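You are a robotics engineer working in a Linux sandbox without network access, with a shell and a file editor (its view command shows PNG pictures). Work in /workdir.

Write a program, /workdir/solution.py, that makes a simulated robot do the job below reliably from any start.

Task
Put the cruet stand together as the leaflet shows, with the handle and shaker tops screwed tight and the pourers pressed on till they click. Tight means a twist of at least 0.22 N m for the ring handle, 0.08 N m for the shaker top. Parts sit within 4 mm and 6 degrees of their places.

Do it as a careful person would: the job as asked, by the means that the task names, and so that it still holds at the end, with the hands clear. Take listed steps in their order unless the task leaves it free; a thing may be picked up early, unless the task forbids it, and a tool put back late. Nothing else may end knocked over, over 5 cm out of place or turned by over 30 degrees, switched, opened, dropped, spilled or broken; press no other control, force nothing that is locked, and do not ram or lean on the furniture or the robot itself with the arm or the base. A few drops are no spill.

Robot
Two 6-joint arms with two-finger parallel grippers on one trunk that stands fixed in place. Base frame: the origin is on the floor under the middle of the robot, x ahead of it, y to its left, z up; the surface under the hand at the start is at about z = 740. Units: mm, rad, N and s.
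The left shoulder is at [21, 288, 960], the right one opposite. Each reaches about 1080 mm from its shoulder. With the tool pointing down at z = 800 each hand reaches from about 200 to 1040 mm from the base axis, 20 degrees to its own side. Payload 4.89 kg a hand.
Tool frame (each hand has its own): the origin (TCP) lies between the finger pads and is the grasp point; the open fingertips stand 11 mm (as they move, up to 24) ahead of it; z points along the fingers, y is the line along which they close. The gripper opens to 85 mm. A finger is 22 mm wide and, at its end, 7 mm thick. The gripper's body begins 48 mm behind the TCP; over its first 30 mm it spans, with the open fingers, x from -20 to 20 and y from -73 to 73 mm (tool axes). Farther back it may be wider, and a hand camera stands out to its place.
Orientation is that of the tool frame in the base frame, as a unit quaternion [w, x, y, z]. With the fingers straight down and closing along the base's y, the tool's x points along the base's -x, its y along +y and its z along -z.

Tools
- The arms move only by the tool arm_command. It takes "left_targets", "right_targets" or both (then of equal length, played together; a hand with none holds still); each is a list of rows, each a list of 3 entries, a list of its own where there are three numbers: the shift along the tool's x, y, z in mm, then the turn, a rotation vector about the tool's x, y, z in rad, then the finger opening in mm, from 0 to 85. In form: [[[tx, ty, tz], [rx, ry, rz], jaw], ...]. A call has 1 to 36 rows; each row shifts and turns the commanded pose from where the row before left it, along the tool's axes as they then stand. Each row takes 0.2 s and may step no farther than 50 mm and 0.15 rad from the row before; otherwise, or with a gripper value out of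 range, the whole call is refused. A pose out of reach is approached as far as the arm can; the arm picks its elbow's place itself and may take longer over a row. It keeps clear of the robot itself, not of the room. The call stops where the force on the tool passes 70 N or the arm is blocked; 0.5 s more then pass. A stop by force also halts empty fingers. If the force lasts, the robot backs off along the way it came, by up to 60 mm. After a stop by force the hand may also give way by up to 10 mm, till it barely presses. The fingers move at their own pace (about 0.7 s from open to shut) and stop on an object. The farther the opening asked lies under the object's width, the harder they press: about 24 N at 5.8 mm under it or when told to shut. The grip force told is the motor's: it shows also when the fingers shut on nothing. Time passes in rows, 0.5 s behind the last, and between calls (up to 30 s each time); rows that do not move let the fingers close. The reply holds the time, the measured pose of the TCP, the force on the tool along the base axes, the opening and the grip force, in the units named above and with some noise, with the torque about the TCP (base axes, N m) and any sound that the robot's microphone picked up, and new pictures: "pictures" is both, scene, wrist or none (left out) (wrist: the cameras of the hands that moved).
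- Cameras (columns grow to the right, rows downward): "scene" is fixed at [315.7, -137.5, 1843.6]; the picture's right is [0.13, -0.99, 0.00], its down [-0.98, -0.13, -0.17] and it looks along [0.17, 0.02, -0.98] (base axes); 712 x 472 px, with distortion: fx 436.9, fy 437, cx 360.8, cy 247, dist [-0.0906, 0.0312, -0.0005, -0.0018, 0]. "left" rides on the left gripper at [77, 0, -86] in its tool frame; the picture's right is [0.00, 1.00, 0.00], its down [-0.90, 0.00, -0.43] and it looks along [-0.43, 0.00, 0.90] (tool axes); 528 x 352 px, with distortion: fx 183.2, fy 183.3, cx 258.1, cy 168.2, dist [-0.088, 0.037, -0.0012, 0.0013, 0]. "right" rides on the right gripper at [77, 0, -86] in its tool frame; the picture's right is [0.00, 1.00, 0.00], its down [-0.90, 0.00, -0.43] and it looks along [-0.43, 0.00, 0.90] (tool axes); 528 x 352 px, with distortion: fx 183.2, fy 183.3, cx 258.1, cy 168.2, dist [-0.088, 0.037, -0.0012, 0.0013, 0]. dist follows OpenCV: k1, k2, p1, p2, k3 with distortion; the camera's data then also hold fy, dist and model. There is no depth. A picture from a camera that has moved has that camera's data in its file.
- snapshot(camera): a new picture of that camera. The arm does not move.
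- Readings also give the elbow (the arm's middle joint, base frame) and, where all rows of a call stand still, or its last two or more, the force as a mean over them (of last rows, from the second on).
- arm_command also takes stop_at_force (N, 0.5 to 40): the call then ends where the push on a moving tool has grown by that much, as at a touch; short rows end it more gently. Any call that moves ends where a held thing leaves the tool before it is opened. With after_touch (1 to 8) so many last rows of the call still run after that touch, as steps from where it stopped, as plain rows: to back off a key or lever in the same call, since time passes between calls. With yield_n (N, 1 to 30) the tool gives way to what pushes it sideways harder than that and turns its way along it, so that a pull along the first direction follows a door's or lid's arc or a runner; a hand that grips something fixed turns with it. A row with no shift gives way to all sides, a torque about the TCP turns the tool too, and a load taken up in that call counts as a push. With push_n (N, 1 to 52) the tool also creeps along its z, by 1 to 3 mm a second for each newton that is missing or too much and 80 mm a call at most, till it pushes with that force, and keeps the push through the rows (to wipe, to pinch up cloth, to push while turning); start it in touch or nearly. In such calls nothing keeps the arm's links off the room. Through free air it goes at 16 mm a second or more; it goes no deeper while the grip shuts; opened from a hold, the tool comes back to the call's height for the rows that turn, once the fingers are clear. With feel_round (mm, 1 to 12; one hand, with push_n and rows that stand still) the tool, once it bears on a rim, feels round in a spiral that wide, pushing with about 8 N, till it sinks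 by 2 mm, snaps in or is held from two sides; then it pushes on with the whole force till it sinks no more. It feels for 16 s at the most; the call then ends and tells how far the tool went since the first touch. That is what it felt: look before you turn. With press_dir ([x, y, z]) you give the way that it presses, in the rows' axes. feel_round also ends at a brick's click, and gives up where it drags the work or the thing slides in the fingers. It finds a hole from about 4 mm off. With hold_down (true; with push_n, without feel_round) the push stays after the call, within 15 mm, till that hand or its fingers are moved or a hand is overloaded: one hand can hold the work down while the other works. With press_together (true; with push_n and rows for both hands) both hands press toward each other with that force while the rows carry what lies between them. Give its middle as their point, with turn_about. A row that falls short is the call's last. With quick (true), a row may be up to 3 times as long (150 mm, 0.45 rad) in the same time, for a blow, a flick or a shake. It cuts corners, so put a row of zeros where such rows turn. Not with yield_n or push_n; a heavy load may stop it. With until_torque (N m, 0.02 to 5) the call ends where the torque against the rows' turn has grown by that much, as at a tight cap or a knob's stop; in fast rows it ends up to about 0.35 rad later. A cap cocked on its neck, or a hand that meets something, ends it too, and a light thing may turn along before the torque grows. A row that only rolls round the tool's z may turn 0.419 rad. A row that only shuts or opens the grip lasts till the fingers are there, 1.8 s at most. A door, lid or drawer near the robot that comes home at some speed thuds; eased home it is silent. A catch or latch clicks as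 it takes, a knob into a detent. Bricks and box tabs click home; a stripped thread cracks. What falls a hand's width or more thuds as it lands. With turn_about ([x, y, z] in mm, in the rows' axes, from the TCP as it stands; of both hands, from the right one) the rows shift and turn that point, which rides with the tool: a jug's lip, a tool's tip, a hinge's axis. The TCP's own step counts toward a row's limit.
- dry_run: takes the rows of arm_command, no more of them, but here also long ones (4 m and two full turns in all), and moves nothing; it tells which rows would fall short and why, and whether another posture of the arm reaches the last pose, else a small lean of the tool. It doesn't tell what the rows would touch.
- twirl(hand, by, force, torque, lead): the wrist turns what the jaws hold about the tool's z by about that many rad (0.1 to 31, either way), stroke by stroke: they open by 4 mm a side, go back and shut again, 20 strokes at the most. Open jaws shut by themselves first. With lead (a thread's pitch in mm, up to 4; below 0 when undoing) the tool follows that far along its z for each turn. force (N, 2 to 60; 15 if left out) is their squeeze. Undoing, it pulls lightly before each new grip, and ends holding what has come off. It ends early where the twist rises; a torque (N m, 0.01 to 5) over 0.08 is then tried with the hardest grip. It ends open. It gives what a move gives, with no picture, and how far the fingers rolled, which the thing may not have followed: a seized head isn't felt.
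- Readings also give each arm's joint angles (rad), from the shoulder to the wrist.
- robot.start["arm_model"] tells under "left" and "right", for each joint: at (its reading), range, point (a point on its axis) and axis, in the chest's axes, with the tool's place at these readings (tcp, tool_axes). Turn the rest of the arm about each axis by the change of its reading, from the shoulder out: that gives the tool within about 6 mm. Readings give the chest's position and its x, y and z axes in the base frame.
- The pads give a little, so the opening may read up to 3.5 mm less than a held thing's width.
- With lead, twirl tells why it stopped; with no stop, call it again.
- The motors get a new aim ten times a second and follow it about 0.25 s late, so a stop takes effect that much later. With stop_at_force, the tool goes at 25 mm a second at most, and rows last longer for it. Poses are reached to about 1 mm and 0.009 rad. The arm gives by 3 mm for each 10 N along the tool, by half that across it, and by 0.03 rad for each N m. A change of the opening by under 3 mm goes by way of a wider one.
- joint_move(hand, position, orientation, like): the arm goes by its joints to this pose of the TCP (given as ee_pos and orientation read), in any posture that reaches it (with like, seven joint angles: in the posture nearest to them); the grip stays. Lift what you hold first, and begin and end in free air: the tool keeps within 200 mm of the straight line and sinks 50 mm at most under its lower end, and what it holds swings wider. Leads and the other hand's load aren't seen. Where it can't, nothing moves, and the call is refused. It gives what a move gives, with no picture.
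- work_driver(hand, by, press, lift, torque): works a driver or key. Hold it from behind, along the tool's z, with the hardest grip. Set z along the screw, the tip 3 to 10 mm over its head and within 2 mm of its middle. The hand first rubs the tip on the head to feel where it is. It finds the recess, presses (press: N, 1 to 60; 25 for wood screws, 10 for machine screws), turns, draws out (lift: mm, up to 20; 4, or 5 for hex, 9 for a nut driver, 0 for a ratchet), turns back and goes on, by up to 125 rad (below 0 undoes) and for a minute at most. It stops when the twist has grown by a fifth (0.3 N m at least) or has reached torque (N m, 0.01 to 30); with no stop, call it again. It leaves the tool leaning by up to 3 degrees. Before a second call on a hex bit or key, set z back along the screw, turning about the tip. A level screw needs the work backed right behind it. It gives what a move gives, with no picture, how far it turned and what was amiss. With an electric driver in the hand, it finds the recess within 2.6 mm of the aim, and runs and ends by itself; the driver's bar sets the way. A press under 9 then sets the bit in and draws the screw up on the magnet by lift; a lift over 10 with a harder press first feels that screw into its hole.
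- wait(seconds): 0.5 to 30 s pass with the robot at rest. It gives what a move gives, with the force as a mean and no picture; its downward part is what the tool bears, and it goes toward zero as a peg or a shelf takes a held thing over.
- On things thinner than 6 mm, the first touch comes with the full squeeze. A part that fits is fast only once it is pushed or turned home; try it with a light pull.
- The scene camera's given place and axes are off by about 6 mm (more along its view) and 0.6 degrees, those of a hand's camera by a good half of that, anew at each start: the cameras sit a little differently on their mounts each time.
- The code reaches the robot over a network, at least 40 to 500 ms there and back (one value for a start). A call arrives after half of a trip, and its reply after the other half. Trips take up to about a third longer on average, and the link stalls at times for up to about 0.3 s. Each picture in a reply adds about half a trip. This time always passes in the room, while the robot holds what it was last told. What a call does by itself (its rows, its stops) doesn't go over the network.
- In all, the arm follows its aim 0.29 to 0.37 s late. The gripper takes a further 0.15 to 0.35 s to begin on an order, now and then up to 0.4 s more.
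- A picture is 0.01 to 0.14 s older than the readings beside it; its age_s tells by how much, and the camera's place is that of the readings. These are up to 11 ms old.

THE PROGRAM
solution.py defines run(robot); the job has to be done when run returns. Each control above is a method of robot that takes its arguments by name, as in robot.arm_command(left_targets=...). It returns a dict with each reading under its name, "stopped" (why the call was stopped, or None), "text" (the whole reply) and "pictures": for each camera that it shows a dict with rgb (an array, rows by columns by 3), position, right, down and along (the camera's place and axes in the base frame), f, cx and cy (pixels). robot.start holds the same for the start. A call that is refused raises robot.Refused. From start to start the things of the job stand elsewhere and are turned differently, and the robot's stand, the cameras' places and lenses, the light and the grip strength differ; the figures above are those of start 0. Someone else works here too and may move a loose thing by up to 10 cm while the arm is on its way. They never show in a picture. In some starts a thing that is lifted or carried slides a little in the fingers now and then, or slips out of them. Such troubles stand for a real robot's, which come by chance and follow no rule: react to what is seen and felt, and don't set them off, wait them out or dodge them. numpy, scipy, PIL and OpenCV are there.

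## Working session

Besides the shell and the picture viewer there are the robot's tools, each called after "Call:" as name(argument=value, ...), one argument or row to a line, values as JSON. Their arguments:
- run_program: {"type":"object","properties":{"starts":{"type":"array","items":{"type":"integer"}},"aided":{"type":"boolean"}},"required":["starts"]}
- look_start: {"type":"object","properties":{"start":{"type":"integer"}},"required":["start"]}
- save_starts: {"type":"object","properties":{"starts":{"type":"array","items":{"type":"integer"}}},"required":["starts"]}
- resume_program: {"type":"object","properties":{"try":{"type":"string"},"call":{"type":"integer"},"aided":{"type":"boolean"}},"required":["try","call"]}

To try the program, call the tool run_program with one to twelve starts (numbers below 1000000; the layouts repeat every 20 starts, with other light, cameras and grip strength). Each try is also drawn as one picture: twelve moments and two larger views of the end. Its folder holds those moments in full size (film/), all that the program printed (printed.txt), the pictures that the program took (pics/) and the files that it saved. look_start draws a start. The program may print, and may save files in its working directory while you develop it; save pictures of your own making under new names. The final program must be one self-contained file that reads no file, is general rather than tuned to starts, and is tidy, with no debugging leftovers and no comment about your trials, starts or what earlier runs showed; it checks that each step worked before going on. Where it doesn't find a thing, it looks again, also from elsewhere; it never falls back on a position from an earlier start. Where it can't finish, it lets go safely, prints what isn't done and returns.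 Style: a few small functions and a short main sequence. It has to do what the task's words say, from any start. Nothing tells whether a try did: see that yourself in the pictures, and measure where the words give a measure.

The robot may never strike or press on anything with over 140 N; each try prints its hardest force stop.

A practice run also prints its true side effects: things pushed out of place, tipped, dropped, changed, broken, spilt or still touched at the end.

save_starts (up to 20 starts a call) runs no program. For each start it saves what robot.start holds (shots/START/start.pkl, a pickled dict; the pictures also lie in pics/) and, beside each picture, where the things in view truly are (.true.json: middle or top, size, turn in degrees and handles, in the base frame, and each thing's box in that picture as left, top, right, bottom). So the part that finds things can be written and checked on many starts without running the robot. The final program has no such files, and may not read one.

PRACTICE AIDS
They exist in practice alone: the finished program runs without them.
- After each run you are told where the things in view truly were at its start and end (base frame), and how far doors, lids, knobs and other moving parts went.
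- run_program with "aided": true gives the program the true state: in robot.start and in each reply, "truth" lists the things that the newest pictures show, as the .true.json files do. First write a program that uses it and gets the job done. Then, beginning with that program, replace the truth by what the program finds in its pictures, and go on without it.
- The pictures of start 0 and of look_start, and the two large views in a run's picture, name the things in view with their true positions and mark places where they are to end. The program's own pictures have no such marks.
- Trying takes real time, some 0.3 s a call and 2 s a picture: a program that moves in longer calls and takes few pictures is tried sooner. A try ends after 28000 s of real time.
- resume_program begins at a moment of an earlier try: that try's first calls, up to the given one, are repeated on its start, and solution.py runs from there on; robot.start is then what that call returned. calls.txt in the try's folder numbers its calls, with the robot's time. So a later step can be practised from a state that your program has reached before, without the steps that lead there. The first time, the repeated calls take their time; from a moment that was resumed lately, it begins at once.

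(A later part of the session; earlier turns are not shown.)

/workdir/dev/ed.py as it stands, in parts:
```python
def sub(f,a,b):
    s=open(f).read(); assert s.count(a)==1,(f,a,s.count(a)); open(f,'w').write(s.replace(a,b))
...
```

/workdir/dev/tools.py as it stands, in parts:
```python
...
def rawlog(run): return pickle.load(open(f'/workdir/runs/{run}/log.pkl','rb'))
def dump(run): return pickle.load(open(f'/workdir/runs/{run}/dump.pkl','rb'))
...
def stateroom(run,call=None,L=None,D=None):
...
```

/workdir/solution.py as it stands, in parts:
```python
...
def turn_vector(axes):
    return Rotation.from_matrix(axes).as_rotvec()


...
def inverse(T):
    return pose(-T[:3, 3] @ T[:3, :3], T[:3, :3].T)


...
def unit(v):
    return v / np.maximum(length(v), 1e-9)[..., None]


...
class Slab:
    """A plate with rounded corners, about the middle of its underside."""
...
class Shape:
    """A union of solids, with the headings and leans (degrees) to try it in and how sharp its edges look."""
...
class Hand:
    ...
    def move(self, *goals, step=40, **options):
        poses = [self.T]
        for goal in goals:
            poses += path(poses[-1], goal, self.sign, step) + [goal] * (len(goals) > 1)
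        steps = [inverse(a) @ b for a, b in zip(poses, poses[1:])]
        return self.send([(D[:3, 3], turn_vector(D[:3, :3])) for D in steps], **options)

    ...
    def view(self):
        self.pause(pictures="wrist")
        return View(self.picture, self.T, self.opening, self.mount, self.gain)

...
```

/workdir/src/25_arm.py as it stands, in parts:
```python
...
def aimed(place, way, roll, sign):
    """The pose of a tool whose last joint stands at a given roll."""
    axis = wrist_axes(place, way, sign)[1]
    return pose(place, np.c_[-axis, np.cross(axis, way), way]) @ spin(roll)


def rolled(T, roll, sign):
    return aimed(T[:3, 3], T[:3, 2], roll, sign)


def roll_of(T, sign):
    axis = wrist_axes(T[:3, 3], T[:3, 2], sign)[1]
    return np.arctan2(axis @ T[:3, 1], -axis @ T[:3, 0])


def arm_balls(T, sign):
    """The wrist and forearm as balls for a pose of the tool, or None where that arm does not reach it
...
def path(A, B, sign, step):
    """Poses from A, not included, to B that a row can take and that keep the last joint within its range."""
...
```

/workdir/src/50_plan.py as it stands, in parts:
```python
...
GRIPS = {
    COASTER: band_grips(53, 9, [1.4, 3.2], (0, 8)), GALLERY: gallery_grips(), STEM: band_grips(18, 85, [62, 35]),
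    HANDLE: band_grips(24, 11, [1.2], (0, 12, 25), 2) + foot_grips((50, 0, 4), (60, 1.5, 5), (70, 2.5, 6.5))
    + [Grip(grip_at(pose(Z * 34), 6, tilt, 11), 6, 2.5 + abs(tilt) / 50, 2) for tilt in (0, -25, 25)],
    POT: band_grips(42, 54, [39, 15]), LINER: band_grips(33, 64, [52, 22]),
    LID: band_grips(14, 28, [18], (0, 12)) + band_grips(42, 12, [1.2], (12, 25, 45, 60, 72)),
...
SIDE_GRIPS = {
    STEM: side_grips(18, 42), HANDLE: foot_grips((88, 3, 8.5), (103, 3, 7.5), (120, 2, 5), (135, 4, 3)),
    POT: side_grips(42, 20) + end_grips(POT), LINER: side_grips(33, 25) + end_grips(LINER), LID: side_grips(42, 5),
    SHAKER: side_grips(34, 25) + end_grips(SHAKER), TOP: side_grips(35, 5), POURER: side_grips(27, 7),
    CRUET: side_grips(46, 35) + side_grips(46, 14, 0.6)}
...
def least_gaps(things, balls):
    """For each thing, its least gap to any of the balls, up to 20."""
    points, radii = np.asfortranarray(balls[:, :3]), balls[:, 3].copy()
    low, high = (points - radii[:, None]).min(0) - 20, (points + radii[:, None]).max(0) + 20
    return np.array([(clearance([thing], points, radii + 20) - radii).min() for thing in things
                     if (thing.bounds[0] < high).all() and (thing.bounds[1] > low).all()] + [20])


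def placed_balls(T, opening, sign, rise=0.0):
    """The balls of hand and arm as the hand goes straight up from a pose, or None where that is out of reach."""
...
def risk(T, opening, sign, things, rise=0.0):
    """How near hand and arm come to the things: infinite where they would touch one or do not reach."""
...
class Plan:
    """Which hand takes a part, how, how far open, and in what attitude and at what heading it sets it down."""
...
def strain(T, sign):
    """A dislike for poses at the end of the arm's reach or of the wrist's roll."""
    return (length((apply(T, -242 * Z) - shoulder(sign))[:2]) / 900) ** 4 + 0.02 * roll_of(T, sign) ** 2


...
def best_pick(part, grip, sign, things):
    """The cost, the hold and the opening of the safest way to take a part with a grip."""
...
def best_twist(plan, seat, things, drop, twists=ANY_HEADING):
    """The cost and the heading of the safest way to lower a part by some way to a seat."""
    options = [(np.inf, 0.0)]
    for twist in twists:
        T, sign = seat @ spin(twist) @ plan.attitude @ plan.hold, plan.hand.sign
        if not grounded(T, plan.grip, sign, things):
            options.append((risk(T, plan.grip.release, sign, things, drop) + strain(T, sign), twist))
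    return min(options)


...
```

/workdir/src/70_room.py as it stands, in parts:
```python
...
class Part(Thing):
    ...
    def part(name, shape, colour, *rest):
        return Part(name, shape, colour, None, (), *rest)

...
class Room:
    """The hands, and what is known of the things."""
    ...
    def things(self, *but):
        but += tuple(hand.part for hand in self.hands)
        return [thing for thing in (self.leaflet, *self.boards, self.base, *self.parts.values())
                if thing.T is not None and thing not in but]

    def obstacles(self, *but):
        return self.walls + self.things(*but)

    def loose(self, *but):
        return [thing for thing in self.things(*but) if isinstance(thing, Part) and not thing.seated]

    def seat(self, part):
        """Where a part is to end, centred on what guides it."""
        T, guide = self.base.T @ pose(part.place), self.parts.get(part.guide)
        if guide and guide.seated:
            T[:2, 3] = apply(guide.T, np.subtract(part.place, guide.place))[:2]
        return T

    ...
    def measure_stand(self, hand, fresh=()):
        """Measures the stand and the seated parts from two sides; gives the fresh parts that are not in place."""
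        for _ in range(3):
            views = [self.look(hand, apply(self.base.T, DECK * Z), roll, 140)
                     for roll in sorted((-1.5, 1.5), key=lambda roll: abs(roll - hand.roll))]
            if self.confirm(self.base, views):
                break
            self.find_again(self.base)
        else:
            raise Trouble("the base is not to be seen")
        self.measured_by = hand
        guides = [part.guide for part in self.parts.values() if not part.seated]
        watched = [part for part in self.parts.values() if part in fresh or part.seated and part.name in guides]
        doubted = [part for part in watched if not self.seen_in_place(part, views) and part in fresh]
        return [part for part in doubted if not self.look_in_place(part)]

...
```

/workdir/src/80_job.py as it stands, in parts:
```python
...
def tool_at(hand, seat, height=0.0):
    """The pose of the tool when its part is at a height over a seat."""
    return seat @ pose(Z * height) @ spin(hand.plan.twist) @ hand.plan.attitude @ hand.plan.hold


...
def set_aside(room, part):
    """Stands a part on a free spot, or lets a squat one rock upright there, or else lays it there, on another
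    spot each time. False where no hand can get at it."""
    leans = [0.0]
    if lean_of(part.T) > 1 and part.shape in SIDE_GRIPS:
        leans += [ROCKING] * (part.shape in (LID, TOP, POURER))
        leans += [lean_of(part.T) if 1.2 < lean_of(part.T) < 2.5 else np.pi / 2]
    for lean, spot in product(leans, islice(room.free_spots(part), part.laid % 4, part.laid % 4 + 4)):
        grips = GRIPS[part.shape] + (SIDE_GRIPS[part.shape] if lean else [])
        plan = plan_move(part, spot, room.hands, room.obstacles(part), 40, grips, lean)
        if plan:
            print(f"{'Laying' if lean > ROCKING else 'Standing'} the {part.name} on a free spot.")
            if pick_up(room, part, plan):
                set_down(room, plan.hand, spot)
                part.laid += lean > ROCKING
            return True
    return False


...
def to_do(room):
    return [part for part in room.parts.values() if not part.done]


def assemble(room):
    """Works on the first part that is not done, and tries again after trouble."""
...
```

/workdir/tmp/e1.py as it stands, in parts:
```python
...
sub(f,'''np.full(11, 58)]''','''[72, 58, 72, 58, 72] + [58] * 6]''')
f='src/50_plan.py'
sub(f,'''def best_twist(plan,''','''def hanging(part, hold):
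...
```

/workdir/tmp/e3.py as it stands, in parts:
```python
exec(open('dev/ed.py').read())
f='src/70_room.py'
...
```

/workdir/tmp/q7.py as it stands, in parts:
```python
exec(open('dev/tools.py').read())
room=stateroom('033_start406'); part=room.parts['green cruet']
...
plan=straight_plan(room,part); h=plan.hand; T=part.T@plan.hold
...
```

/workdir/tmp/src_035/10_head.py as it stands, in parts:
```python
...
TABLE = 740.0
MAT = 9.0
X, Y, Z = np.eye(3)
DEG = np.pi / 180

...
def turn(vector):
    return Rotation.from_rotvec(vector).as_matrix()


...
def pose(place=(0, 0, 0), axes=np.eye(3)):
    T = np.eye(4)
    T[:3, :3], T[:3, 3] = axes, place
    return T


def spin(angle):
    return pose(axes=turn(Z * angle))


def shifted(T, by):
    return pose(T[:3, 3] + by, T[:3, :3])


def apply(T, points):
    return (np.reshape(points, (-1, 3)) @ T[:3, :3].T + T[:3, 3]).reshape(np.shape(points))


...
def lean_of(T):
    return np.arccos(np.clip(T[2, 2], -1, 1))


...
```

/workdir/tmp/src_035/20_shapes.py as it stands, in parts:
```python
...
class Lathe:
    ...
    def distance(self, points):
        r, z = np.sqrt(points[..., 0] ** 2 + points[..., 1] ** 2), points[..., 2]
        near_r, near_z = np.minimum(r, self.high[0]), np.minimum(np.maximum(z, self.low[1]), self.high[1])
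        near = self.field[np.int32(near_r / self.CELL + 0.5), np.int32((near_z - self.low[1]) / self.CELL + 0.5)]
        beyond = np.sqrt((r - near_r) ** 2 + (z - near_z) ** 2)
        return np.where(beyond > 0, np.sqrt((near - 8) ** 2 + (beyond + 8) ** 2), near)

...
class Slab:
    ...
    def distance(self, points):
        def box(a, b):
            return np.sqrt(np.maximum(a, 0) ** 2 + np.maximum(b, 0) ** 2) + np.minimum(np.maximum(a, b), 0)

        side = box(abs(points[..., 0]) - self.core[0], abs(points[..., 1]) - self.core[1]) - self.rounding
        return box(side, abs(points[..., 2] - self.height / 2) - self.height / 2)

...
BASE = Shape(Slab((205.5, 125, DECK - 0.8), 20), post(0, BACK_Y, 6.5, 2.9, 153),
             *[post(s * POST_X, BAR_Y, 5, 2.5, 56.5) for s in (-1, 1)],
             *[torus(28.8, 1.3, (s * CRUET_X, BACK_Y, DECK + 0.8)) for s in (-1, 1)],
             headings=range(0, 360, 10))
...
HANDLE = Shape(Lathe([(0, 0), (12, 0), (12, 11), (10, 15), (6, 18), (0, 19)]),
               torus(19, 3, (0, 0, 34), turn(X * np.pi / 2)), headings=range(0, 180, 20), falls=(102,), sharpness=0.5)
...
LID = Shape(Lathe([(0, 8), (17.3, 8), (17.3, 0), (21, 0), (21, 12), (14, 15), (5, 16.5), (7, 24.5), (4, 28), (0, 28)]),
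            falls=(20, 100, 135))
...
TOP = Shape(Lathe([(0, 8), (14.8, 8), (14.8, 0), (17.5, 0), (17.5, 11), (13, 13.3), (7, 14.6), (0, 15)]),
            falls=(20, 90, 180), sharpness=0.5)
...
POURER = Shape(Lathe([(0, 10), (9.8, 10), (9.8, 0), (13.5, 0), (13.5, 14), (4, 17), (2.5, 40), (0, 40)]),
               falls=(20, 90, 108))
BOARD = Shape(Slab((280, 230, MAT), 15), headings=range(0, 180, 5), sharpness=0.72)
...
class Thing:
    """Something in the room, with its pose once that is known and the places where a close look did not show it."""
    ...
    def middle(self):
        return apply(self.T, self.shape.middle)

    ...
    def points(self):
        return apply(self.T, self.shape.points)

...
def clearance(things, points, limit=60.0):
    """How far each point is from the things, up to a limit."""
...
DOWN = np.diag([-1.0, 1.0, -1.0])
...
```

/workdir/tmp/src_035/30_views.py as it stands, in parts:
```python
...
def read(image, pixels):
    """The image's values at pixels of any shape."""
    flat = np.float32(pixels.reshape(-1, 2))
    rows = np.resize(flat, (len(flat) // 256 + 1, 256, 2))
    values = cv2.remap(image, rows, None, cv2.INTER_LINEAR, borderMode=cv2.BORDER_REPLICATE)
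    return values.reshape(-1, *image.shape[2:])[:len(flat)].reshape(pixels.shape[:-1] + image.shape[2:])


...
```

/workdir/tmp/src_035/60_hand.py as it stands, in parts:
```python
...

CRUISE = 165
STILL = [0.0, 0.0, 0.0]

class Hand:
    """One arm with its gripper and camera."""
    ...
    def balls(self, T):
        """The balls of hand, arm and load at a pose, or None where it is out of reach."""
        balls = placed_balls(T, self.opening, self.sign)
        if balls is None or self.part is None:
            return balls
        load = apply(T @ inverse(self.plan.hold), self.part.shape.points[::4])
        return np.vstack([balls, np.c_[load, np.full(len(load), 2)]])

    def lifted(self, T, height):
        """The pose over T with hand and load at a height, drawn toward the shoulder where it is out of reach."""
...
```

View /workdir/tmp/a.png

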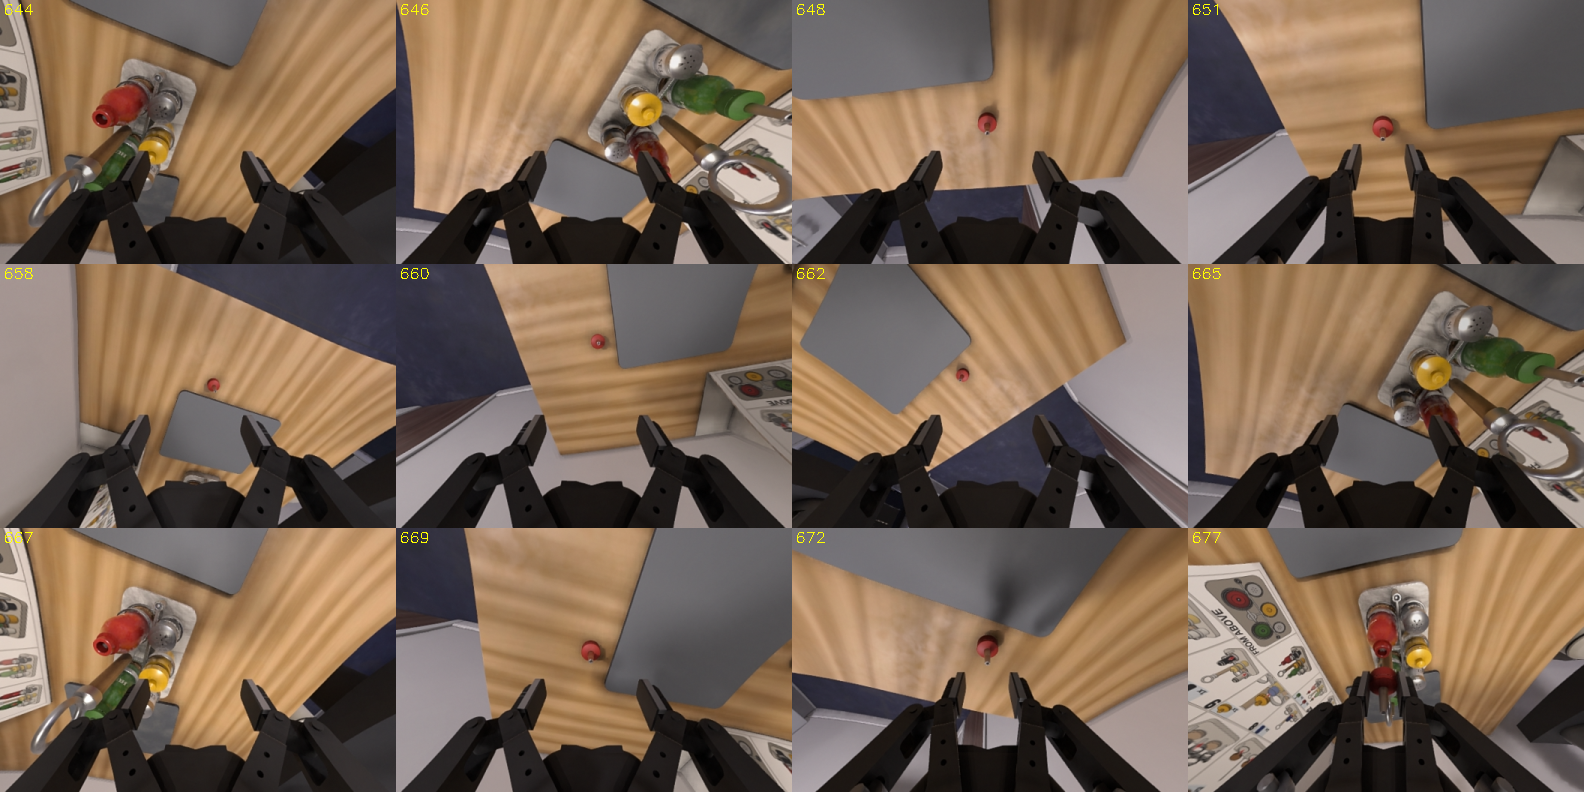

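```bash
cd /workdir; cat > tmp/e4.py <<'E'
exec(open('dev/ed.py').read())
f='src/50_plan.py'
sub(f,'''    """The cost and the heading of the safest way to lower a part by some way to a seat."""''',
'''    """The cost and the heading of the safest way to lower a part by some way to a seat, best from high over it."""''')
sub(f,'''            options.append((risk(T, plan.grip.release, sign, things, drop) + strain(T, sign), twist))
''','''            cramped = arm_balls(shifted(T, Z * (TABLE + CRUISE + 10 - seat[2, 3])), sign) is None
            options.append((risk(T, plan.grip.release, sign, things, drop) + strain(T, sign) + 1.5 * cramped, twist))
''')
sub('src/60_hand.py','CRUISE = 165\n','')
sub('src/10_head.py','MAT = 9.0\n','MAT = 9.0\nCRUISE = 165\n')
E
python3 tmp/e4.py; awk 'length>120' src/*.py; python3 tmp/q7.py 2>&1 | head -7
cat > tmp/q8.py <<'E'
import sys
exec(open('dev/tools.py').read())
# whole job with perfect perception and a hand that just goes where it is told: checks planning and ways
def fake(self,*goals,**k):
    for g in goals: path(self.T,g,self.sign,40); self.T=g
Hand.move=fake; Hand.settle=lambda s,g,w=0: setattr(s,'T',g); Hand.view=lambda s: None; Hand.pause=lambda *a,**k: None
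Hand.twist=lambda s,a,*b,**k: setattr(s,'T',s.T@spin(a))
def jaw(s,o): s.jaw=o; s.opening=o if o else s.want
Hand.set_jaw=jaw
_look=Room.look
def look(s,h,*a,**k):
    _look(s,h,*a,**k)
    if not h.part: h.opening=85
Room.look=look
Room.make_sure=lambda *a: True; Room.review=lambda *a: True; Room.confirm=lambda *a: True; Room.seen_in_place=lambda *a: True; Room.find_again=lambda *a: None
merit=lambda *a: (1,100); check_hold=lambda *a: None; press_pourer=lambda h: None
def lower(h,seat): h.T=tool_at(h,seat,h.part.thread)
def fasten(room,part): part.tight=True; part.T=room.seat(part)
_pick=pick_up; LOG=[]
def pick_up(room,part,plan):
    plan.hand.want=plan.grip.width; return _pick(room,part,plan)
import builtins
def print(*a):
    if 'in place' not in a[0]: LOG.append(a[0].replace(' on a free spot',''))
for run in sys.argv[1:]:
    room=stateroom(run); room.active=room.hands[1]; LOG.clear()
    for h in room.hands: h.T=pose([420,h.sign*400,1090],DOWN)
    try: assemble(room)
    except Trouble as t: LOG.append('FAILED %s'%t)
    builtins.print(run,LOG,flush=True)
E
(OMP_NUM_THREADS=1 timeout 560 python3 tmp/q8.py $(cd runs; ls -d 033_* | head -10) > tmp/q2a.txt 2>&1 &) ; OMP_NUM_THREADS=1 timeout 560 python3 tmp/q8.py 033_start410 033_start411 $(cd runs; ls -d 034_*) > tmp/q2b.txt 2>&1; sleep 15; cat tmp/q2a.txt tmp/q2b.txt
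```

```text
right [ 951.03 -221.71  805.07] [ 0.68  0.2  -0.71] roll -0.1915651867305835 leaflet [899.8  82.9 740. ]
look [ 919.06 -227.98  871.  ] 1.3084348132694166
over [ 951.03 -221.71  878.97]
goal [798.47  57.93 901.07] [-0.4   0.59 -0.71] -2.062485003080867
there is no free way for the right hand
lifted goal [773.28  41.63 970.07]
165 False ['trunk 20.0', 'ring handle -0.7', 'ring handle -0.7']
033_start400 ['Standing the pepper shaker.']
033_start401 ['Standing the lid.']
033_start402 ['Standing the salt shaker.']
033_start403 ['Standing the left coaster.', 'Standing the right coaster.']
033_start404 ['Laying the red cruet.', 'Standing the red cruet.']
033_start405 []
033_start406 ['Trouble: there is no free way for the right hand.']
033_start407 []
033_start408 ['Standing the pepper top.']
033_start409 ['Standing the liner.', 'Laying the red cruet.', 'Standing the red cruet.']
033_start410 ['Standing the left coaster.', 'Standing the right coaster.', 'Standing the pot.', 'Standing the pepper top.']
033_start411 []
034_start12 []
034_start13 []
034_start14 ['Standing the right coaster.', 'Standing the green pourer.']
034_start15 ['Standing the right coaster.']
034_start16 ['Standing the pepper top.', 'Laying the green pourer.', 'Standing the green pourer.']
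034_start17 ['Laying the red cruet.', 'Standing the red cruet.']
034_start18 ['Standing the salt top.', 'Standing the green cruet.']
034_start19 []
```

```bash
cd /workdir; cat > tmp/e5.py <<'E'
exec(open('dev/ed.py').read())
import shutil
f='src/50_plan.py'
sub(f,'''    """The cost and the heading of the safest way to lower a part by some way to a seat, best from high over it."""''','''    """The cost and the heading of the safest way to lower a part by some way to a seat."""''')
sub(f,'''            cramped = arm_balls(shifted(T, Z * (TABLE + CRUISE + 10 - seat[2, 3])), sign) is None
            options.append((risk(T, plan.grip.release, sign, things, drop) + strain(T, sign) + 1.5 * cramped, twist))
''','''            options.append((risk(T, plan.grip.release, sign, things, drop) + strain(T, sign), twist))
''')
shutil.copy('tmp/src_035/60_hand.py','src/60_hand.py'); shutil.copy('tmp/src_035/10_head.py','src/10_head.py')
s=open('tmp/q8.py').read(); s=s[:s.index('for run in sys.argv')]
s+='''
runs=sorted(os.path.basename(r) for r in glob.glob('runs/03[34]_*'))
CACHE={}
def scene(seed):
    rng=np.random.default_rng(seed); run=runs[seed%20]
    if run not in CACHE: L=rawlog(run); CACHE[run]=(L[:1],dump(run))
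    room=stateroom(run,None,*CACHE[run]); room.active=room.hands[1]; notes=[]
    for h in room.hands: h.T=pose([420,h.sign*400,1090],DOWN)
    inside=lambda P:((P[:,:2]>room.area[0]+25)&(P[:,:2]<room.area[1]-25)).all()
    for _ in range(60):
        a=rng.uniform(0,7); T=shifted(room.base.T,np.array([np.cos(a),np.sin(a),0])*rng.uniform(40,100))@spin(rng.uniform(-.5,.5)); P=apply(T,BASE.points)
        if inside(P) and clearance(room.things(room.base),P).min()>5 and all(Thing('b',BASE,T=T).distance(t.points).min()>5 for t in room.loose()): room.base.T=T; notes.append('base'); break
    for part in rng.choice([p for p in room.parts.values() if p.shape in SIDE_GRIPS],3,replace=False):
        lean={HANDLE:102,LID:rng.choice([100,135]),TOP:rng.choice([90,180]),POURER:108}.get(part.shape,90)*DEG
        for _ in range(200):
            R=turn(Z*rng.uniform(0,7))@turn(X*lean); u=rng.uniform(); xy=(u*part.middle+(1-u)*room.base.middle)[:2]+rng.normal(0,70,2)
            T=pose([*xy,TABLE-(part.shape.points@R[2]).min()],R); P=apply(T,part.shape.points)
            on=clearance(room.boards,P*[1,1,0]+Z*(TABLE+4))<0
            if on.all(): T=shifted(T,Z*MAT); P=P+Z*MAT
            if inside(P) and (on.all() or not on.any()) and clearance([t for t in room.things(part) if t.shape is not BOARD],P).min()>3: part.T=T; notes.append((part.name,part.middle.round().tolist())); break
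    return run,room,notes
new=arm_balls
g=dict(globals()); exec(open('tmp/src_035/25_arm.py').read(),g); old=g['arm_balls']
if __name__=='__main__':
  for seed in range(*map(int,sys.argv[1:4])):
    for tag,fn in (('new',new),('old',old)):
        arm_balls=fn; run,room,notes=scene(seed); LOG.clear()
        try: assemble(room); ok=True
        except Trouble as t: ok=False; LOG.append('FAILED %s'%t)
        builtins.print(seed,tag,'ok' if ok else 'FAIL',len(LOG),[l for l in LOG if 'Trouble' in l] if ok else (run,notes,LOG[-6:]),flush=True)
        if ok: break
'''
open('tmp/q9.py','w').write(s)
E
python3 tmp/e5.py; diff -r src tmp/src_035 | grep -c '^[<>]'
(OMP_NUM_THREADS=1 timeout 540 python3 tmp/q9.py 0 200 2 > tmp/q2a.txt 2>&1 &) ; OMP_NUM_THREADS=1 timeout 540 python3 tmp/q9.py 1 200 2 > tmp/q2b.txt 2>&1; sleep 2; cat tmp/q2a.txt tmp/q2b.txt | grep -c 'new ok'; cat tmp/q2a.txt tmp/q2b.txt | grep -v 'new ok [0-9]* \[\]'
```

```text
116
43
2 new FAIL 8 ('033_start402', ['base', ('pepper shaker', [359.0, -179.0, 757.0]), ('green pourer', [535.0, -180.0, 760.0]), ('green cruet', [614.0, -153.0, 772.0])], ['Standing the green cruet.', 'Trouble: there is no place to look from.', 'Trouble: there is no place to look from.', 'Trouble: there is no place to look from.', 'Trouble: there is no place to look from.', 'FAILED there is no place to look from'])
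2 old ok 4 []
4 new FAIL 10 ('033_start404', ['base', ('liner', [714.0, -210.0, 765.0]), ('pepper shaker', [339.0, -114.0, 757.0]), ('red pourer', [601.0, -220.0, 760.0])], ['Trouble: there is no place to look from.', 'Standing the pepper shaker.', 'Trouble: there is no place to look from.', 'Standing the pepper shaker.', 'Trouble: there is no place to look from.', 'FAILED there is no place to look from'])
4 old ok 5 []
6 new FAIL 8 ('033_start406', ['base', ('pepper shaker', [671.0, -271.0, 766.0]), ('green cruet', [945.0, -186.0, 763.0]), ('red cruet', [444.0, -43.0, 763.0])], ['Standing the green cruet.', 'Trouble: there is no free way for the left hand.', 'Trouble: there is no free way for the left hand.', 'Trouble: there is no free way for the left hand.', 'Trouble: there is no free way for the left hand.', 'FAILED there is no free way for the left hand'])
6 old FAIL 8 ('033_start406', ['base', ('pepper shaker', [671.0, -271.0, 766.0]), ('green cruet', [945.0, -186.0, 763.0]), ('red cruet', [444.0, -43.0, 763.0])], ['Standing the green cruet.', 'Trouble: there is no free way for the left hand.', 'Trouble: there is no free way for the left hand.', 'Trouble: there is no free way for the left hand.', 'Trouble: there is no free way for the left hand.', 'FAILED there is no free way for the left hand'])
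16 new FAIL 7 ('034_start16', ['base', ('red pourer', [585.0, -27.0, 760.0]), ('lid', [646.0, 62.0, 760.0]), ('green pourer', [979.0, -60.0, 751.0])], ['Standing the pepper top.', 'Trouble: no hand can get at the green pourer.', 'Trouble: no hand can get at the green pourer.', 'Trouble: no hand can get at the green pourer.', 'Trouble: no hand can get at the green pourer.', 'FAILED no hand can get at the green pourer'])
16 old FAIL 7 ('034_start16', ['base', ('red pourer', [585.0, -27.0, 760.0]), ('lid', [646.0, 62.0, 760.0]), ('green pourer', [979.0, -60.0, 751.0])], ['Standing the pepper top.', 'Trouble: no hand can get at the green pourer.', 'Trouble: no hand can get at the green pourer.', 'Trouble: no hand can get at the green pourer.', 'Trouble: no hand can get at the green pourer.', 'FAILED no hand can get at the green pourer'])
42 new FAIL 8 ('033_start402', ['base', ('stem', [700.0, 147.0, 749.0]), ('green pourer', [505.0, -143.0, 760.0]), ('red cruet', [664.0, -159.0, 772.0])], ['Standing the red cruet.', 'Trouble: there is no place to look from.', 'Trouble: there is no place to look from.', 'Trouble: there is no place to look from.', 'Trouble: there is no place to look from.', 'FAILED there is no place to look from'])
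42 old ok 4 []
48 new FAIL 12 ('033_start408', ['base', ('stem', [792.0, 89.0, 749.0]), ('ring handle', [677.0, -204.0, 757.0]), ('salt shaker', [321.0, -44.0, 757.0])], ['Trouble: there is no place to look from.', 'Laying the salt shaker.', 'Trouble: there is no place to look from.', 'Laying the salt shaker.', 'Trouble: there is no place to look from.', 'FAILED there is no place to look from'])
48 old FAIL 12 ('033_start408', ['base', ('stem', [792.0, 89.0, 749.0]), ('ring handle', [677.0, -204.0, 757.0]), ('salt shaker', [321.0, -44.0, 757.0])], ['Trouble: there is no place to look from.', 'Laying the salt shaker.', 'Trouble: there is no place to look from.', 'Laying the salt shaker.', 'Trouble: there is no place to look from.', 'FAILED there is no place to look from'])
50 new FAIL 15 ('033_start410', [('stem', [838.0, 342.0, 758.0]), ('green cruet', [591.0, -128.0, 763.0]), ('lid', [859.0, 46.0, 753.0])], ['Trouble: there is no free way for the right hand.', 'Standing the lid.', 'Trouble: there is no free way for the right hand.', 'Standing the lid.', 'Trouble: there is no free way for the right hand.', 'FAILED there is no free way for the right hand'])
15 new FAIL 27 ('034_start15', ['base', ('lid', [442.0, -93.0, 760.0]), ('red cruet', [354.0, -192.0, 763.0]), ('green pourer', [458.0, -32.0, 751.0])], ['Standing the pepper top.', 'Standing the pepper top.', 'Standing the pepper top.', 'Standing the pepper top.', 'Standing the pepper top.', 'FAILED the pepper top could not be put in place'])
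15 old FAIL 27 ('034_start15', ['base', ('lid', [442.0, -93.0, 760.0]), ('red cruet', [354.0, -192.0, 763.0]), ('green pourer', [458.0, -32.0, 751.0])], ['Standing the pepper top.', 'Standing the pepper top.', 'Standing the pepper top.', 'Standing the pepper top.', 'Standing the pepper top.', 'FAILED the pepper top could not be put in place'])
19 new FAIL 5 ('034_start19', ['base', ('stem', [523.0, 283.0, 749.0]), ('salt shaker', [636.0, -250.0, 757.0]), ('green cruet', [395.0, -108.0, 763.0])], ['Trouble: no hand can get at the stem.', 'Trouble: no hand can get at the stem.', 'Trouble: no hand can get at the stem.', 'Trouble: no hand can get at the stem.', 'FAILED no hand can get at the stem'])
19 old FAIL 5 ('034_start19', ['base', ('stem', [523.0, 283.0, 749.0]), ('salt shaker', [636.0, -250.0, 757.0]), ('green cruet', [395.0, -108.0, 763.0])], ['Trouble: no hand can get at the stem.', 'Trouble: no hand can get at the stem.', 'Trouble: no hand can get at the stem.', 'Trouble: no hand can get at the stem.', 'FAILED no hand can get at the stem'])
35 new FAIL 6 ('034_start15', ['base', ('pepper shaker', [521.0, 94.0, 757.0]), ('red cruet', [372.0, -115.0, 763.0]), ('pepper top', [577.0, -107.0, 766.0])], ['Standing the right coaster.', 'Trouble: there is no free way for the left hand.', 'Trouble: there is no free way for the left hand.', 'Trouble: there is no free way for the left hand.', 'Trouble: there is no free way for the left hand.', 'FAILED there is no free way for the left hand'])
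35 old FAIL 12 ('034_start15', ['base', ('pepper shaker', [521.0, 94.0, 757.0]), ('red cruet', [372.0, -115.0, 763.0]), ('pepper top', [577.0, -107.0, 766.0])], ['Trouble: there is no free way for the right hand.', 'Standing the red cruet.', 'Trouble: there is no free way for the right hand.', 'Standing the red cruet.', 'Trouble: there is no free way for the right hand.', 'FAILED there is no free way for the right hand'])
43 new FAIL 26 ('033_start403', ['base', ('red pourer', [697.0, 135.0, 751.0]), ('stem', [576.0, 290.0, 749.0]), ('salt shaker', [365.0, -77.0, 757.0])], ['Standing the right coaster.', 'Standing the right coaster.', 'Standing the right coaster.', 'Standing the right coaster.', 'Standing the right coaster.', 'FAILED the right coaster could not be put in place'])
43 old FAIL 26 ('033_start403', ['base', ('red pourer', [697.0, 135.0, 751.0]), ('stem', [576.0, 290.0, 749.0]), ('salt shaker', [365.0, -77.0, 757.0])], ['Standing the right coaster.', 'Standing the right coaster.', 'Standing the right coaster.', 'Standing the right coaster.', 'Standing the right coaster.', 'FAILED the right coaster could not be put in place'])
```

```bash
cd /workdir; cat > tmp/q10.py <<'E'
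import sys,traceback
seeds=list(map(int,sys.argv[1:])); __name__='x'
exec(open('tmp/q9.py').read())
P=builtins.print
def worst(things,b):
    g={t.name:least_gaps([t],b).min() for t in things}; k=min(g,key=g.get); t=[t for t in things if t.name==k]; 
    i=np.min([x.distance(b[:,:3])-b[:,3] for x in t],0).argmin(); return '%s %.1f ball %s'%(k,g[k],b[i].round())
for seed in seeds:
    run,room,notes=scene(seed); LOG.clear()
    try: assemble(room); P(seed,'ok',LOG)
    except Trouble as t:
        tb=t.__traceback__; names=[]
        while tb: fr=tb.tb_frame; names.append(fr.f_code.co_name); tb=tb.tb_next
        P(seed,t,names[1:],'base',room.base.middle,round(np.degrees(np.arctan2(room.base.T[1,0],room.base.T[0,0]))),'area',room.area.ravel(),'leaflet',room.leaflet.T[:2,3]); v=fr.f_locals
        part=to_do(room)[0]; P('   part',part.name,part.middle,round(lean_of(part.T)/DEG))
        if 'look from' in str(t):
            h=v['hand']; P('   ',h.side,v['point'],v['roll'],v['height'],len(v['options']))
            for _,T in sorted(v['options'],key=lambda o:o[0])[::25]:
                b=placed_balls(T,85,h.sign); P('     ',T[:3,3],'reach' if b is None else worst(room.obstacles(),b))
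        if 'free way' in str(t):
            h=v['self']; goal=v['goal']; things=v['things']; P('   ',h.side,h.T[:3,3],h.T[:3,2],h.roll,'->',goal[:3,3],goal[:3,2],roll_of(goal,h.sign),h.part and h.part.name)
            for height, detour in product((165,235,305), (False, True)):
                a, b = h.lifted(h.T, height), h.lifted(goal, height)
                via = [h.lifted(aimed([560, (a[1, 3] + b[1, 3]) / 2, a[2, 3]], -Z, 0, h.sign), height)] * detour
                corners=[h.T,a,*via,b,goal]; out=[]
                for A,B in zip(corners,corners[1:]):
                    bs=[h.balls(T) for T in path(A,B,h.sign,25)]
                    out.append('reach'+''.join('x' if x is None else '.' for x in bs) if any(x is None for x in bs) else worst(things,np.vstack(bs)))
                P('     ',height,detour,out)
        if 'get at' in str(t): P('    near',[(o.name,round(clearance([o],part.points).min(),1)) for o in room.obstacles(part) if clearance([o],part.points).min()<59])
        if 'could not be put' in str(t):
            for h in room.hands:
                for g in GRIPS[part.shape]:
                    if g.straight:
                        c,hold,o=best_pick(part,g,h.sign,room.obstacles(part)); T=room.seat(part)@g.T; b=placed_balls(rolled(T,0,h.sign),g.release,h.sign,20)
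                        P('    ',h.side,c,best_twist(Plan(h,g,g.T,o,np.eye(4)),room.seat(part),room.obstacles(part),20),T[:3,3],'reach' if b is None else worst(room.obstacles(part),b))
E
(OMP_NUM_THREADS=1 python3 tmp/q10.py 2 4 42 48 16 19 > tmp/q2a.txt 2>&1 &) ; OMP_NUM_THREADS=1 python3 tmp/q10.py 6 35 50 15 43 > tmp/q2b.txt 2>&1; sleep 5; cat tmp/q2a.txt tmp/q2b.txt
```

```text
2 there is no place to look from ['assemble', 'bring', 'pick_up', 'pick_up', 'look', 'look'] base [538.75  69.97 816.5 ] -99 area [ 225. -515.  990.  675.] leaflet [786.76  58.21]
   part green cruet [335.  95. 791.] 0
    left [335.  95. 791.] -1.065529323561814 80 181
      [335.  95. 871.] trunk 13.4 ball [ 250.  147. 1113.   72.]
      [276.87 163.71 871.  ] trunk 1.3 ball [ 187.  208. 1113.   72.]
      [305.93 129.35 931.  ] trunk 3.8 ball [ 219.  178. 1173.   72.]
      [276.87 163.71 931.  ] trunk 1.3 ball [ 187.  208. 1173.   72.]
      [276.87 163.71 991.  ] trunk 1.3 ball [ 187.  208. 1233.   72.]
      [247.8  198.06 991.  ] trunk 5.4 ball [ 155.  236. 1233.   72.]
      [ 218.73  232.41 1021.  ] reach
      [ 247.8   198.06 1081.  ] trunk 5.4 ball [ 155.  236. 1323.   72.]
4 there is no place to look from ['assemble', 'bring', 'plan_step', 'set_aside', 'pick_up', 'pick_up', 'look', 'look'] base [584.6  -12.53 816.5 ] -83 area [ 250. -565. 1040.  630.] leaflet [818.48  -8.87]
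   part pepper shaker [ 338.57 -113.96  756.92] 90
    left [ 338.57 -113.96  756.92] -0.4555061196980801 80 185
      [ 338.57 -113.96  836.92] trunk 11.8 ball [ 274.  -38. 1079.   72.]
      [296.94 -34.17 836.92] trunk -32.9 ball [ 229.   39. 1079.   72.]
      [ 338.57 -113.96  986.92] trunk 11.8 ball [ 274.  -38. 1229.   72.]
      [296.94 -34.17 926.92] trunk -32.9 ball [ 229.   39. 1169.   72.]
      [276.13   5.73 926.92] trunk -51.5 ball [ 206.   77. 1169.   72.]
      [276.13   5.73 986.92] trunk -51.5 ball [ 206.   77. 1229.   72.]
      [ 317.76  -74.06 1046.92] trunk -10.5 ball [ 252.    1. 1289.   72.]
      [ 255.32   45.63 1016.92] trunk -60.2 ball [ 183.  115. 1259.   72.]
42 there is no place to look from ['assemble', 'bring', 'pick_up', 'pick_up', 'look', 'look'] base [533.25  54.47 816.5 ] -95 area [ 225. -515.  990.  675.] leaflet [786.76  58.21]
   part red cruet [335.  95. 791.] 0
    left [335.  95. 791.] -1.0655293235618144 80 181
      [335.  95. 871.] trunk 13.4 ball [ 250.  147. 1113.   72.]
      [276.87 163.71 871.  ] trunk 1.3 ball [ 187.  208. 1113.   72.]
      [305.93 129.35 931.  ] trunk 3.8 ball [ 219.  178. 1173.   72.]
      [276.87 163.71 931.  ] trunk 1.3 ball [ 187.  208. 1173.   72.]
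      [276.87 163.71 991.  ] trunk 1.3 ball [ 187.  208. 1233.   72.]
      [247.8  198.06 991.  ] trunk 5.4 ball [ 155.  236. 1233.   72.]
      [ 218.73  232.41 1021.  ] reach
      [ 247.8   198.06 1081.  ] trunk 5.4 ball [ 155.  236. 1323.   72.]
48 there is no place to look from ['assemble', 'bring', 'plan_step', 'set_aside', 'pick_up', 'pick_up', 'look', 'look'] base [662.58 -25.57 816.5 ] -88 area [ 250. -565. 1040.  625.] leaflet [847.69  41.73]
   part salt shaker [321.41 -44.38 756.92] 90
    right [321.41 -44.38 756.92] -1.1799609654672616 80 186
      [321.41 -44.38 836.92] trunk -8.7 ball [ 243. -106. 1079.   72.]
      [ 270.   -118.25  836.92] trunk -23.3 ball [ 187. -174. 1079.   72.]
      [321.41 -44.38 986.92] trunk -8.7 ball [ 243. -106. 1229.   72.]
      [ 270.   -118.25  926.92] trunk -23.3 ball [ 187. -174. 1169.   72.]
      [ 270.   -118.25  986.92] trunk -23.3 ball [ 187. -174. 1229.   72.]
      [ 218.59 -192.12  896.92] reach
      [ 218.59 -192.12  986.92] reach
      [ 218.59 -192.12 1016.92] reach
16 no hand can get at the green pourer ['assemble', 'bring', 'plan_step', 'make_way'] base [655.   218.12 816.5 ] -64 area [ 250. -415. 1040.  775.] leaflet [836.85 175.96]
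   part green pourer [979.49 -59.76 750.89] 108
    near [('table', np.float64(0.0)), ('wall', np.float64(55.4)), ('leaflet', np.float64(18.9))]
19 no hand can get at the stem ['assemble', 'bring', 'plan_step', 'make_way'] base [555.29 166.28 816.5 ] -43 area [ 225. -415.  990.  775.] leaflet [788.78 160.09]
   part stem [522.9  282.96 749.  ] 90
    near [('table', np.float64(0.0)), ('board', np.float64(10.4)), ('base', np.float64(8.6)), ('left coaster', np.float64(21.6)), ('gallery', np.float64(37.0))]
6 there is no free way for the left hand ['assemble', 'bring', 'put_in', 'travel'] base [768.73  59.83 816.5 ] 166 area [ 300. -515. 1090.  680.] leaflet [899.8  82.9]
   part green cruet [530. -45. 791.] 0
    left [531.06 -42.37 885.48] [-0.08 -0.19 -0.98] -1.682029398225965 -> [802.48  31.62 970.44] [-0.19 -0.08 -0.98] -0.685969008947643 green cruet
      165 False ['trunk 20.0 ball [ 205.  342. 1352.   58.]', 'ring handle -3.5 ball [777.  34. 905.   2.]', 'ring handle -3.5 ball [777.  34. 905.   2.]']
      165 True ['trunk 20.0 ball [ 205.  342. 1352.   58.]', 'trunk 20.0 ball [ 212.  337. 1348.   58.]', 'ring handle -3.5 ball [777.  34. 905.   2.]', 'ring handle -3.5 ball [777.  34. 905.   2.]']
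      235 False ['trunk 20.0 ball [ 204.  342. 1352.   58.]', 'trunk 20.0 ball [ 203.  348. 1354.   58.]', 'ring handle -3.5 ball [777.  34. 905.   2.]']
      235 True ['trunk 20.0 ball [ 204.  342. 1352.   58.]', 'trunk 20.0 ball [ 189.  351. 1359.   58.]', 'trunk 20.0 ball [ 212.  345. 1350.   58.]', 'ring handle -3.5 ball [777.  34. 905.   2.]']
      305 False ['trunk 20.0 ball [ 201.  344. 1354.   58.]', 'trunk 20.0 ball [ 194.  353. 1358.   58.]', 'ring handle -3.5 ball [777.  34. 905.   2.]']
      305 True ['trunk 20.0 ball [ 201.  344. 1354.   58.]', 'trunk 20.0 ball [ 181.  355. 1362.   58.]', 'trunk 20.0 ball [ 201.  353. 1355.   58.]', 'ring handle -3.5 ball [777.  34. 905.   2.]']
35 there is no free way for the left hand ['assemble', 'bring', 'put_in', 'travel'] base [352.98  97.31 816.5 ] -81 area [ 230. -465.  990.  725.] leaflet [786.29 100.06]
   part pot [640.04 185.   767.  ] 0
    left [640. 185. 838.] [ 0.  0. -1.] 0.09263908662271121 -> [323.56  92.54 966.21] [ 0. -0. -1.] 1.6268318311910195 pot
      165 False ['trunk 20.0 ball [ 207.  395. 1358.   58.]', 'ring handle -2.8 ball [380.  89. 905.   2.]', 'trunk 3.9 ball [ 239.  146. 1208.   72.]']
      165 True ['trunk 20.0 ball [ 207.  395. 1358.   58.]', 'trunk 20.0 ball [ 158.  392. 1373.   58.]', 'ring handle -0.0 ball [369. 119. 909.   2.]', 'trunk 3.9 ball [ 239.  146. 1208.   72.]']
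      235 False ['trunk 20.0 ball [ 187.  398. 1365.   58.]', 'trunk 3.9 ball [ 239.  146. 1278.   72.]', 'trunk 3.9 ball [ 239.  146. 1255.   72.]']
      235 True ['trunk 20.0 ball [ 187.  398. 1365.   58.]', 'trunk 20.0 ball [ 136.  399. 1378.   58.]', 'trunk 3.9 ball [ 239.  146. 1278.   72.]', 'trunk 3.9 ball [ 239.  146. 1255.   72.]']
      305 False ['trunk 20.0 ball [ 178.  400. 1368.   58.]', 'trunk 3.9 ball [ 239.  146. 1348.   72.]', 'trunk 3.9 ball [ 239.  146. 1325.   72.]']
      305 True ['trunk 20.0 ball [ 178.  400. 1368.   58.]', 'trunk 20.0 ball [ 125.  402. 1380.   58.]', 'trunk 3.9 ball [ 239.  146. 1348.   72.]', 'trunk 3.9 ball [ 239.  146. 1325.   72.]']
50 there is no free way for the right hand ['assemble', 'bring', 'plan_step', 'set_aside', 'pick_up', 'pick_up', 'travel'] base [736.02 149.87 816.5 ] -90 area [ 350. -415. 1135.  775.] leaflet [928.72 171.9 ]
   part lid [460.   235.   753.43] 135
    right [460.   235.   833.43] [ 0.  0. -1.] -0.904399021846215 -> [454.59 225.4  812.87] [ 0.61  0.5  -0.61] 0.595600978153785 None
      165 False ['trunk 20.0 ball [ 246. -209. 1279.   58.]', 'trunk 6.2 ball [ 268.   56. 1002.   72.]', 'trunk 6.2 ball [268.  56. 978.  72.]']
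      165 True ['trunk 20.0 ball [ 246. -209. 1279.   58.]', 'trunk 20.0 ball [ 252. -208. 1274.   58.]', 'trunk 6.2 ball [ 268.   56. 1002.   72.]', 'trunk 6.2 ball [268.  56. 978.  72.]']
      235 False ['trunk 20.0 ball [ 240. -217. 1287.   58.]', 'trunk 6.2 ball [ 268.   56. 1072.   72.]', 'trunk 6.2 ball [ 268.   56. 1048.   72.]']
      235 True ['trunk 20.0 ball [ 240. -217. 1287.   58.]', 'trunk 20.0 ball [ 244. -218. 1285.   58.]', 'trunk 6.2 ball [ 268.   56. 1072.   72.]', 'trunk 6.2 ball [ 268.   56. 1048.   72.]']
      305 False ['trunk 20.0 ball [ 239. -217. 1287.   58.]', 'trunk 6.2 ball [ 268.   56. 1142.   72.]', 'trunk 6.2 ball [ 268.   56. 1118.   72.]']
      305 True ['trunk 20.0 ball [ 239. -217. 1287.   58.]', 'trunk 20.0 ball [ 241. -220. 1288.   58.]', 'trunk 6.2 ball [ 268.   56. 1142.   72.]', 'trunk 6.2 ball [ 268.   56. 1118.   72.]']
15 the pepper top could not be put in place ['assemble'] base [376.45  34.92 816.5 ] -126 area [ 230. -465.  990.  725.] leaflet [786.29 100.06]
   part pepper top [580.01 -75.01 756.3 ] 0
     left 1.1924708432955442 (inf, 0.0) [316.5   -3.01 846.16] trunk -17.0 ball [ 243.   65. 1088.   72.]
     right 0.9717168449290673 (inf, 0.0) [316.5   -3.01 846.16] trunk -16.9 ball [ 243.  -71. 1088.   72.]
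43 the right coaster could not be put in place ['assemble'] base [405.24 236.63 816.5 ] 160 area [ 220. -365.  990.  825.] leaflet [796.   229.74]
   part right coaster [630.   404.99 753.5 ] 0
     left 0.6543656370657274 (inf, 0.0) [348.1  231.25 781.71] reach
     left 0.5393582350241232 (inf, 0.0) [348.1  231.25 783.51] reach
     right inf (inf, 0.0) [348.1  231.25 781.71] base -5.4 ball [392. 209. 811.   9.]
     right inf (np.float64(0.7947747804627983), np.float64(5.497787143782138)) [348.1  231.25 783.51] base -5.4 ball [392. 209. 813.   9.]
```

```bash
cd /workdir; cat > dev/ex15.py <<'E'


def run(robot):
    trunk = Thing("trunk", Shape(Slab((380, 380, 1600), 150)), T=np.eye(4))
    for side in ('left', 'right'):
        hand = Hand(robot, side); s = hand.sign
        hand.move(aimed([480, 0, 960] + Y * s * 100, -Z, 0, s))
        for z in (790, 950):
            for y in (150, 60, 0, -60, -150):
                out = []
                for x in (340, 300, 260, 220):
                    for roll in (0, 2.6):
                        T = aimed(np.array([x, y * s, z], float), -Z, roll, s)
                        poses = [hand.T] + path(hand.T, T, s, 40)
                        rows = [[list(D[:3, 3]), list(turn_vector(D[:3, :3])), 85] for D in (inverse(a) @ b for a, b in zip(poses, poses[1:]))]
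                        r = robot.dry_run(**{side + '_targets': rows})
                        b = placed_balls(T, 85, s)
                        gap = 'None' if b is None else '%.0f' % (trunk.distance(b[:, :3]) - b[:, 3]).min()
                        ok = 'short' not in r['text'] or 'no row' in r['text'].lower()
                        out.append('%d/%.0f:%s%s' % (x, roll, gap, '' if ok else '!'))
                        if not ok and (x, roll) == (220, 0) or (x, y, z, roll) == (340, 150, 790, 0): print('     ', r['text'][:300])
                print(side, z, y, ' '.join(out))
        hand.move(aimed([480, 0, 1000] + Y * s * 100, unit(np.array([-1., 0, -1])), 0, s)); hand.view()
        hand.move(pose([420, s * 450, 1090], DOWN))
E
cat src/*.py dev/ex15.py > solution.py
```

```text
(no output)
```

Call:
run_program(
  starts=[2],
  aided=true,
)

```text
start 2: the program ran to its end; ended at 30 s after 168 calls; force stops 0; side effects: none; picture: runs/039_start2/film.png
truly, at the start (base frame, mm): marble cruet base middle [586.0, 50.0, 816.0], turned -90.0 degrees; ring gallery middle [576.0, 423.0, 753.0], turned -141.0 degrees; wooden stem middle [722.0, 214.0, 791.0], turned -91.0 degrees; cork coaster middle [420.0, 54.0, 744.0], turned 128.0 degrees; green oil cruet middle [539.0, -303.0, 800.0], turned 3.0 degrees; cork coaster middle [636.0, 228.0, 753.0], turned -102.0 degrees; red vinegar cruet middle [644.0, -234.0, 800.0], turned -180.0 degrees; white salt shaker middle [723.0, -65.0, 778.0], turned 156.0 degrees; black pepper shaker middle [387.0, -127.0, 775.0], turned -85.0 degrees; yellow mustard pot middle [374.0, -37.0, 767.0], turned -155.0 degrees; blue pot liner middle [712.0, -23.0, 772.0], turned -175.0 degrees; yellow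 pot lid middle [737.0, 69.0, 754.0], turned -29.0 degrees; ring handle middle [403.0, 214.0, 768.0], turned 36.0 degrees; green pourer middle [428.0, -266.0, 760.0], turned -133.0 degrees; red pourer middle [561.0, -162.0, 769.0], turned 95.0 degrees; shaker top middle [888.0, -279.0, 747.0], turned -34.0 degrees
truly, at the end (base frame, mm): marble cruet base middle [586.0, 50.0, 816.0], turned -90.0 degrees; ring gallery middle [576.0, 423.0, 753.0], turned -141.0 degrees; wooden stem middle [722.0, 214.0, 791.0], turned -91.0 degrees; cork coaster middle [420.0, 54.0, 744.0], turned 128.0 degrees; green oil cruet middle [539.0, -303.0, 800.0], turned 3.0 degrees; cork coaster middle [636.0, 228.0, 753.0], turned -102.0 degrees; red vinegar cruet middle [644.0, -234.0, 800.0], turned -180.0 degrees; white salt shaker middle [723.0, -65.0, 778.0], turned 156.0 degrees; black pepper shaker middle [387.0, -127.0, 775.0], turned -85.0 degrees; yellow mustard pot middle [374.0, -37.0, 767.0], turned -155.0 degrees; blue pot liner middle [712.0, -23.0, 772.0], turned -175.0 degrees; yellow pot lid middle [737.0, 69.0, 754.0], turned -29.0 degrees; ring handle middle [403.0, 214.0, 768.0], turned 36.0 degrees; green pourer middle [428.0, -266.0, 760.0], turned -133.0 degrees; red pourer middle [561.0, -162.0, 769.0], turned 95.0 degrees; shaker top middle [888.0, -279.0, 747.0], turned -34.0 degrees
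      every row is in reach
left 790 150 340/0:35 340/3:35 300/0:None 300/3:None 260/0:None 260/3:None 220/0:None 220/3:None
left 790 60 340/0:9 340/3:9 300/0:-23 300/3:-23 260/0:-52 260/3:-52 220/0:-78 220/3:-78
left 790 0 340/0:4 340/3:4 300/0:-31 300/3:-31 260/0:-65 260/3:-65 220/0:-98 220/3:-98
left 790 -60 340/0:8 340/3:8 300/0:-28 300/3:-28 260/0:-63 260/3:-63 220/0:-98 220/3:-98
left 790 -150 340/0:18 340/3:18 300/0:-18 300/3:-18 260/0:-53 260/3:-53 220/0:-88 220/3:-88
left 950 150 340/0:35 340/3:35 300/0:8 300/3:8 260/0:-14 260/3:-14 220/0:-30 220/3:-30
left 950 60 340/0:9 340/3:9 300/0:-23 300/3:-23 260/0:-52 260/3:-52 220/0:-78 220/3:-78
left 950 0 340/0:4 340/3:4 300/0:-31 300/3:-31 260/0:-65 260/3:-65 220/0:-98 220/3:-98
left 950 -60 340/0:8 340/3:8 300/0:-28 300/3:-28 260/0:-63 260/3:-63 220/0:-98 220/3:-98
left 950 -150 340/0:18 340/3:18 300/0:-18 300/3:-18 260/0:-53 260/3:-53 220/0:-88 220/3:-88
      every row is in reach
right 790 150 340/0:35 340/3:35 300/0:None 300/3:None 260/0:None 260/3:None 220/0:None 220/3:None!
right 790 60 340/0:9 340/3:9 300/0:-23 300/3:-23 260/0:-52 260/3:-52 220/0:-78 220/3:-78!
right 790 0 340/0:4 340/3:4 300/0:-31 300/3:-31 260/0:-65 260/3:-65 220/0:-98 220/3:-98!
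right 790 -60 340/0:8 340/3:8 300/0:-28 300/3:-28 260/0:-63 260/3:-63 220/0:-98 220/3:-98!
right 790 -150 340/0:18 340/3:18 300/0:-18 300/3:-18 260/0:-53 260/3:-53 220/0:-88 220/3:-88!
right 950 150 340/0:35 340/3:35 300/0:8 300/3:8 260/0:-14 260/3:-14 220/0:-30 220/3:-30
right 950 60 340/0:9 340/3:9 300/0:-23 300/3:-23 260/0:-52 260/3:-52 220/0:-78 220/3:-78
right 950 0 340/0:4 340/3:4 300/0:-31 300/3:-31 260/0:-65 260/3:-65 220/0:-98 220/3:-98
right 950 -60 340/0:8 340/3:8 300/0:-28 300/3:-28 260/0:-63 260/3:-63 220/0:-98 220/3:-98
right 950 -150 340/0:18 340/3:18 300/0:-18 300/3:-18 260/0:-53 260/3:-53 220/0:-88 220/3:-88
```

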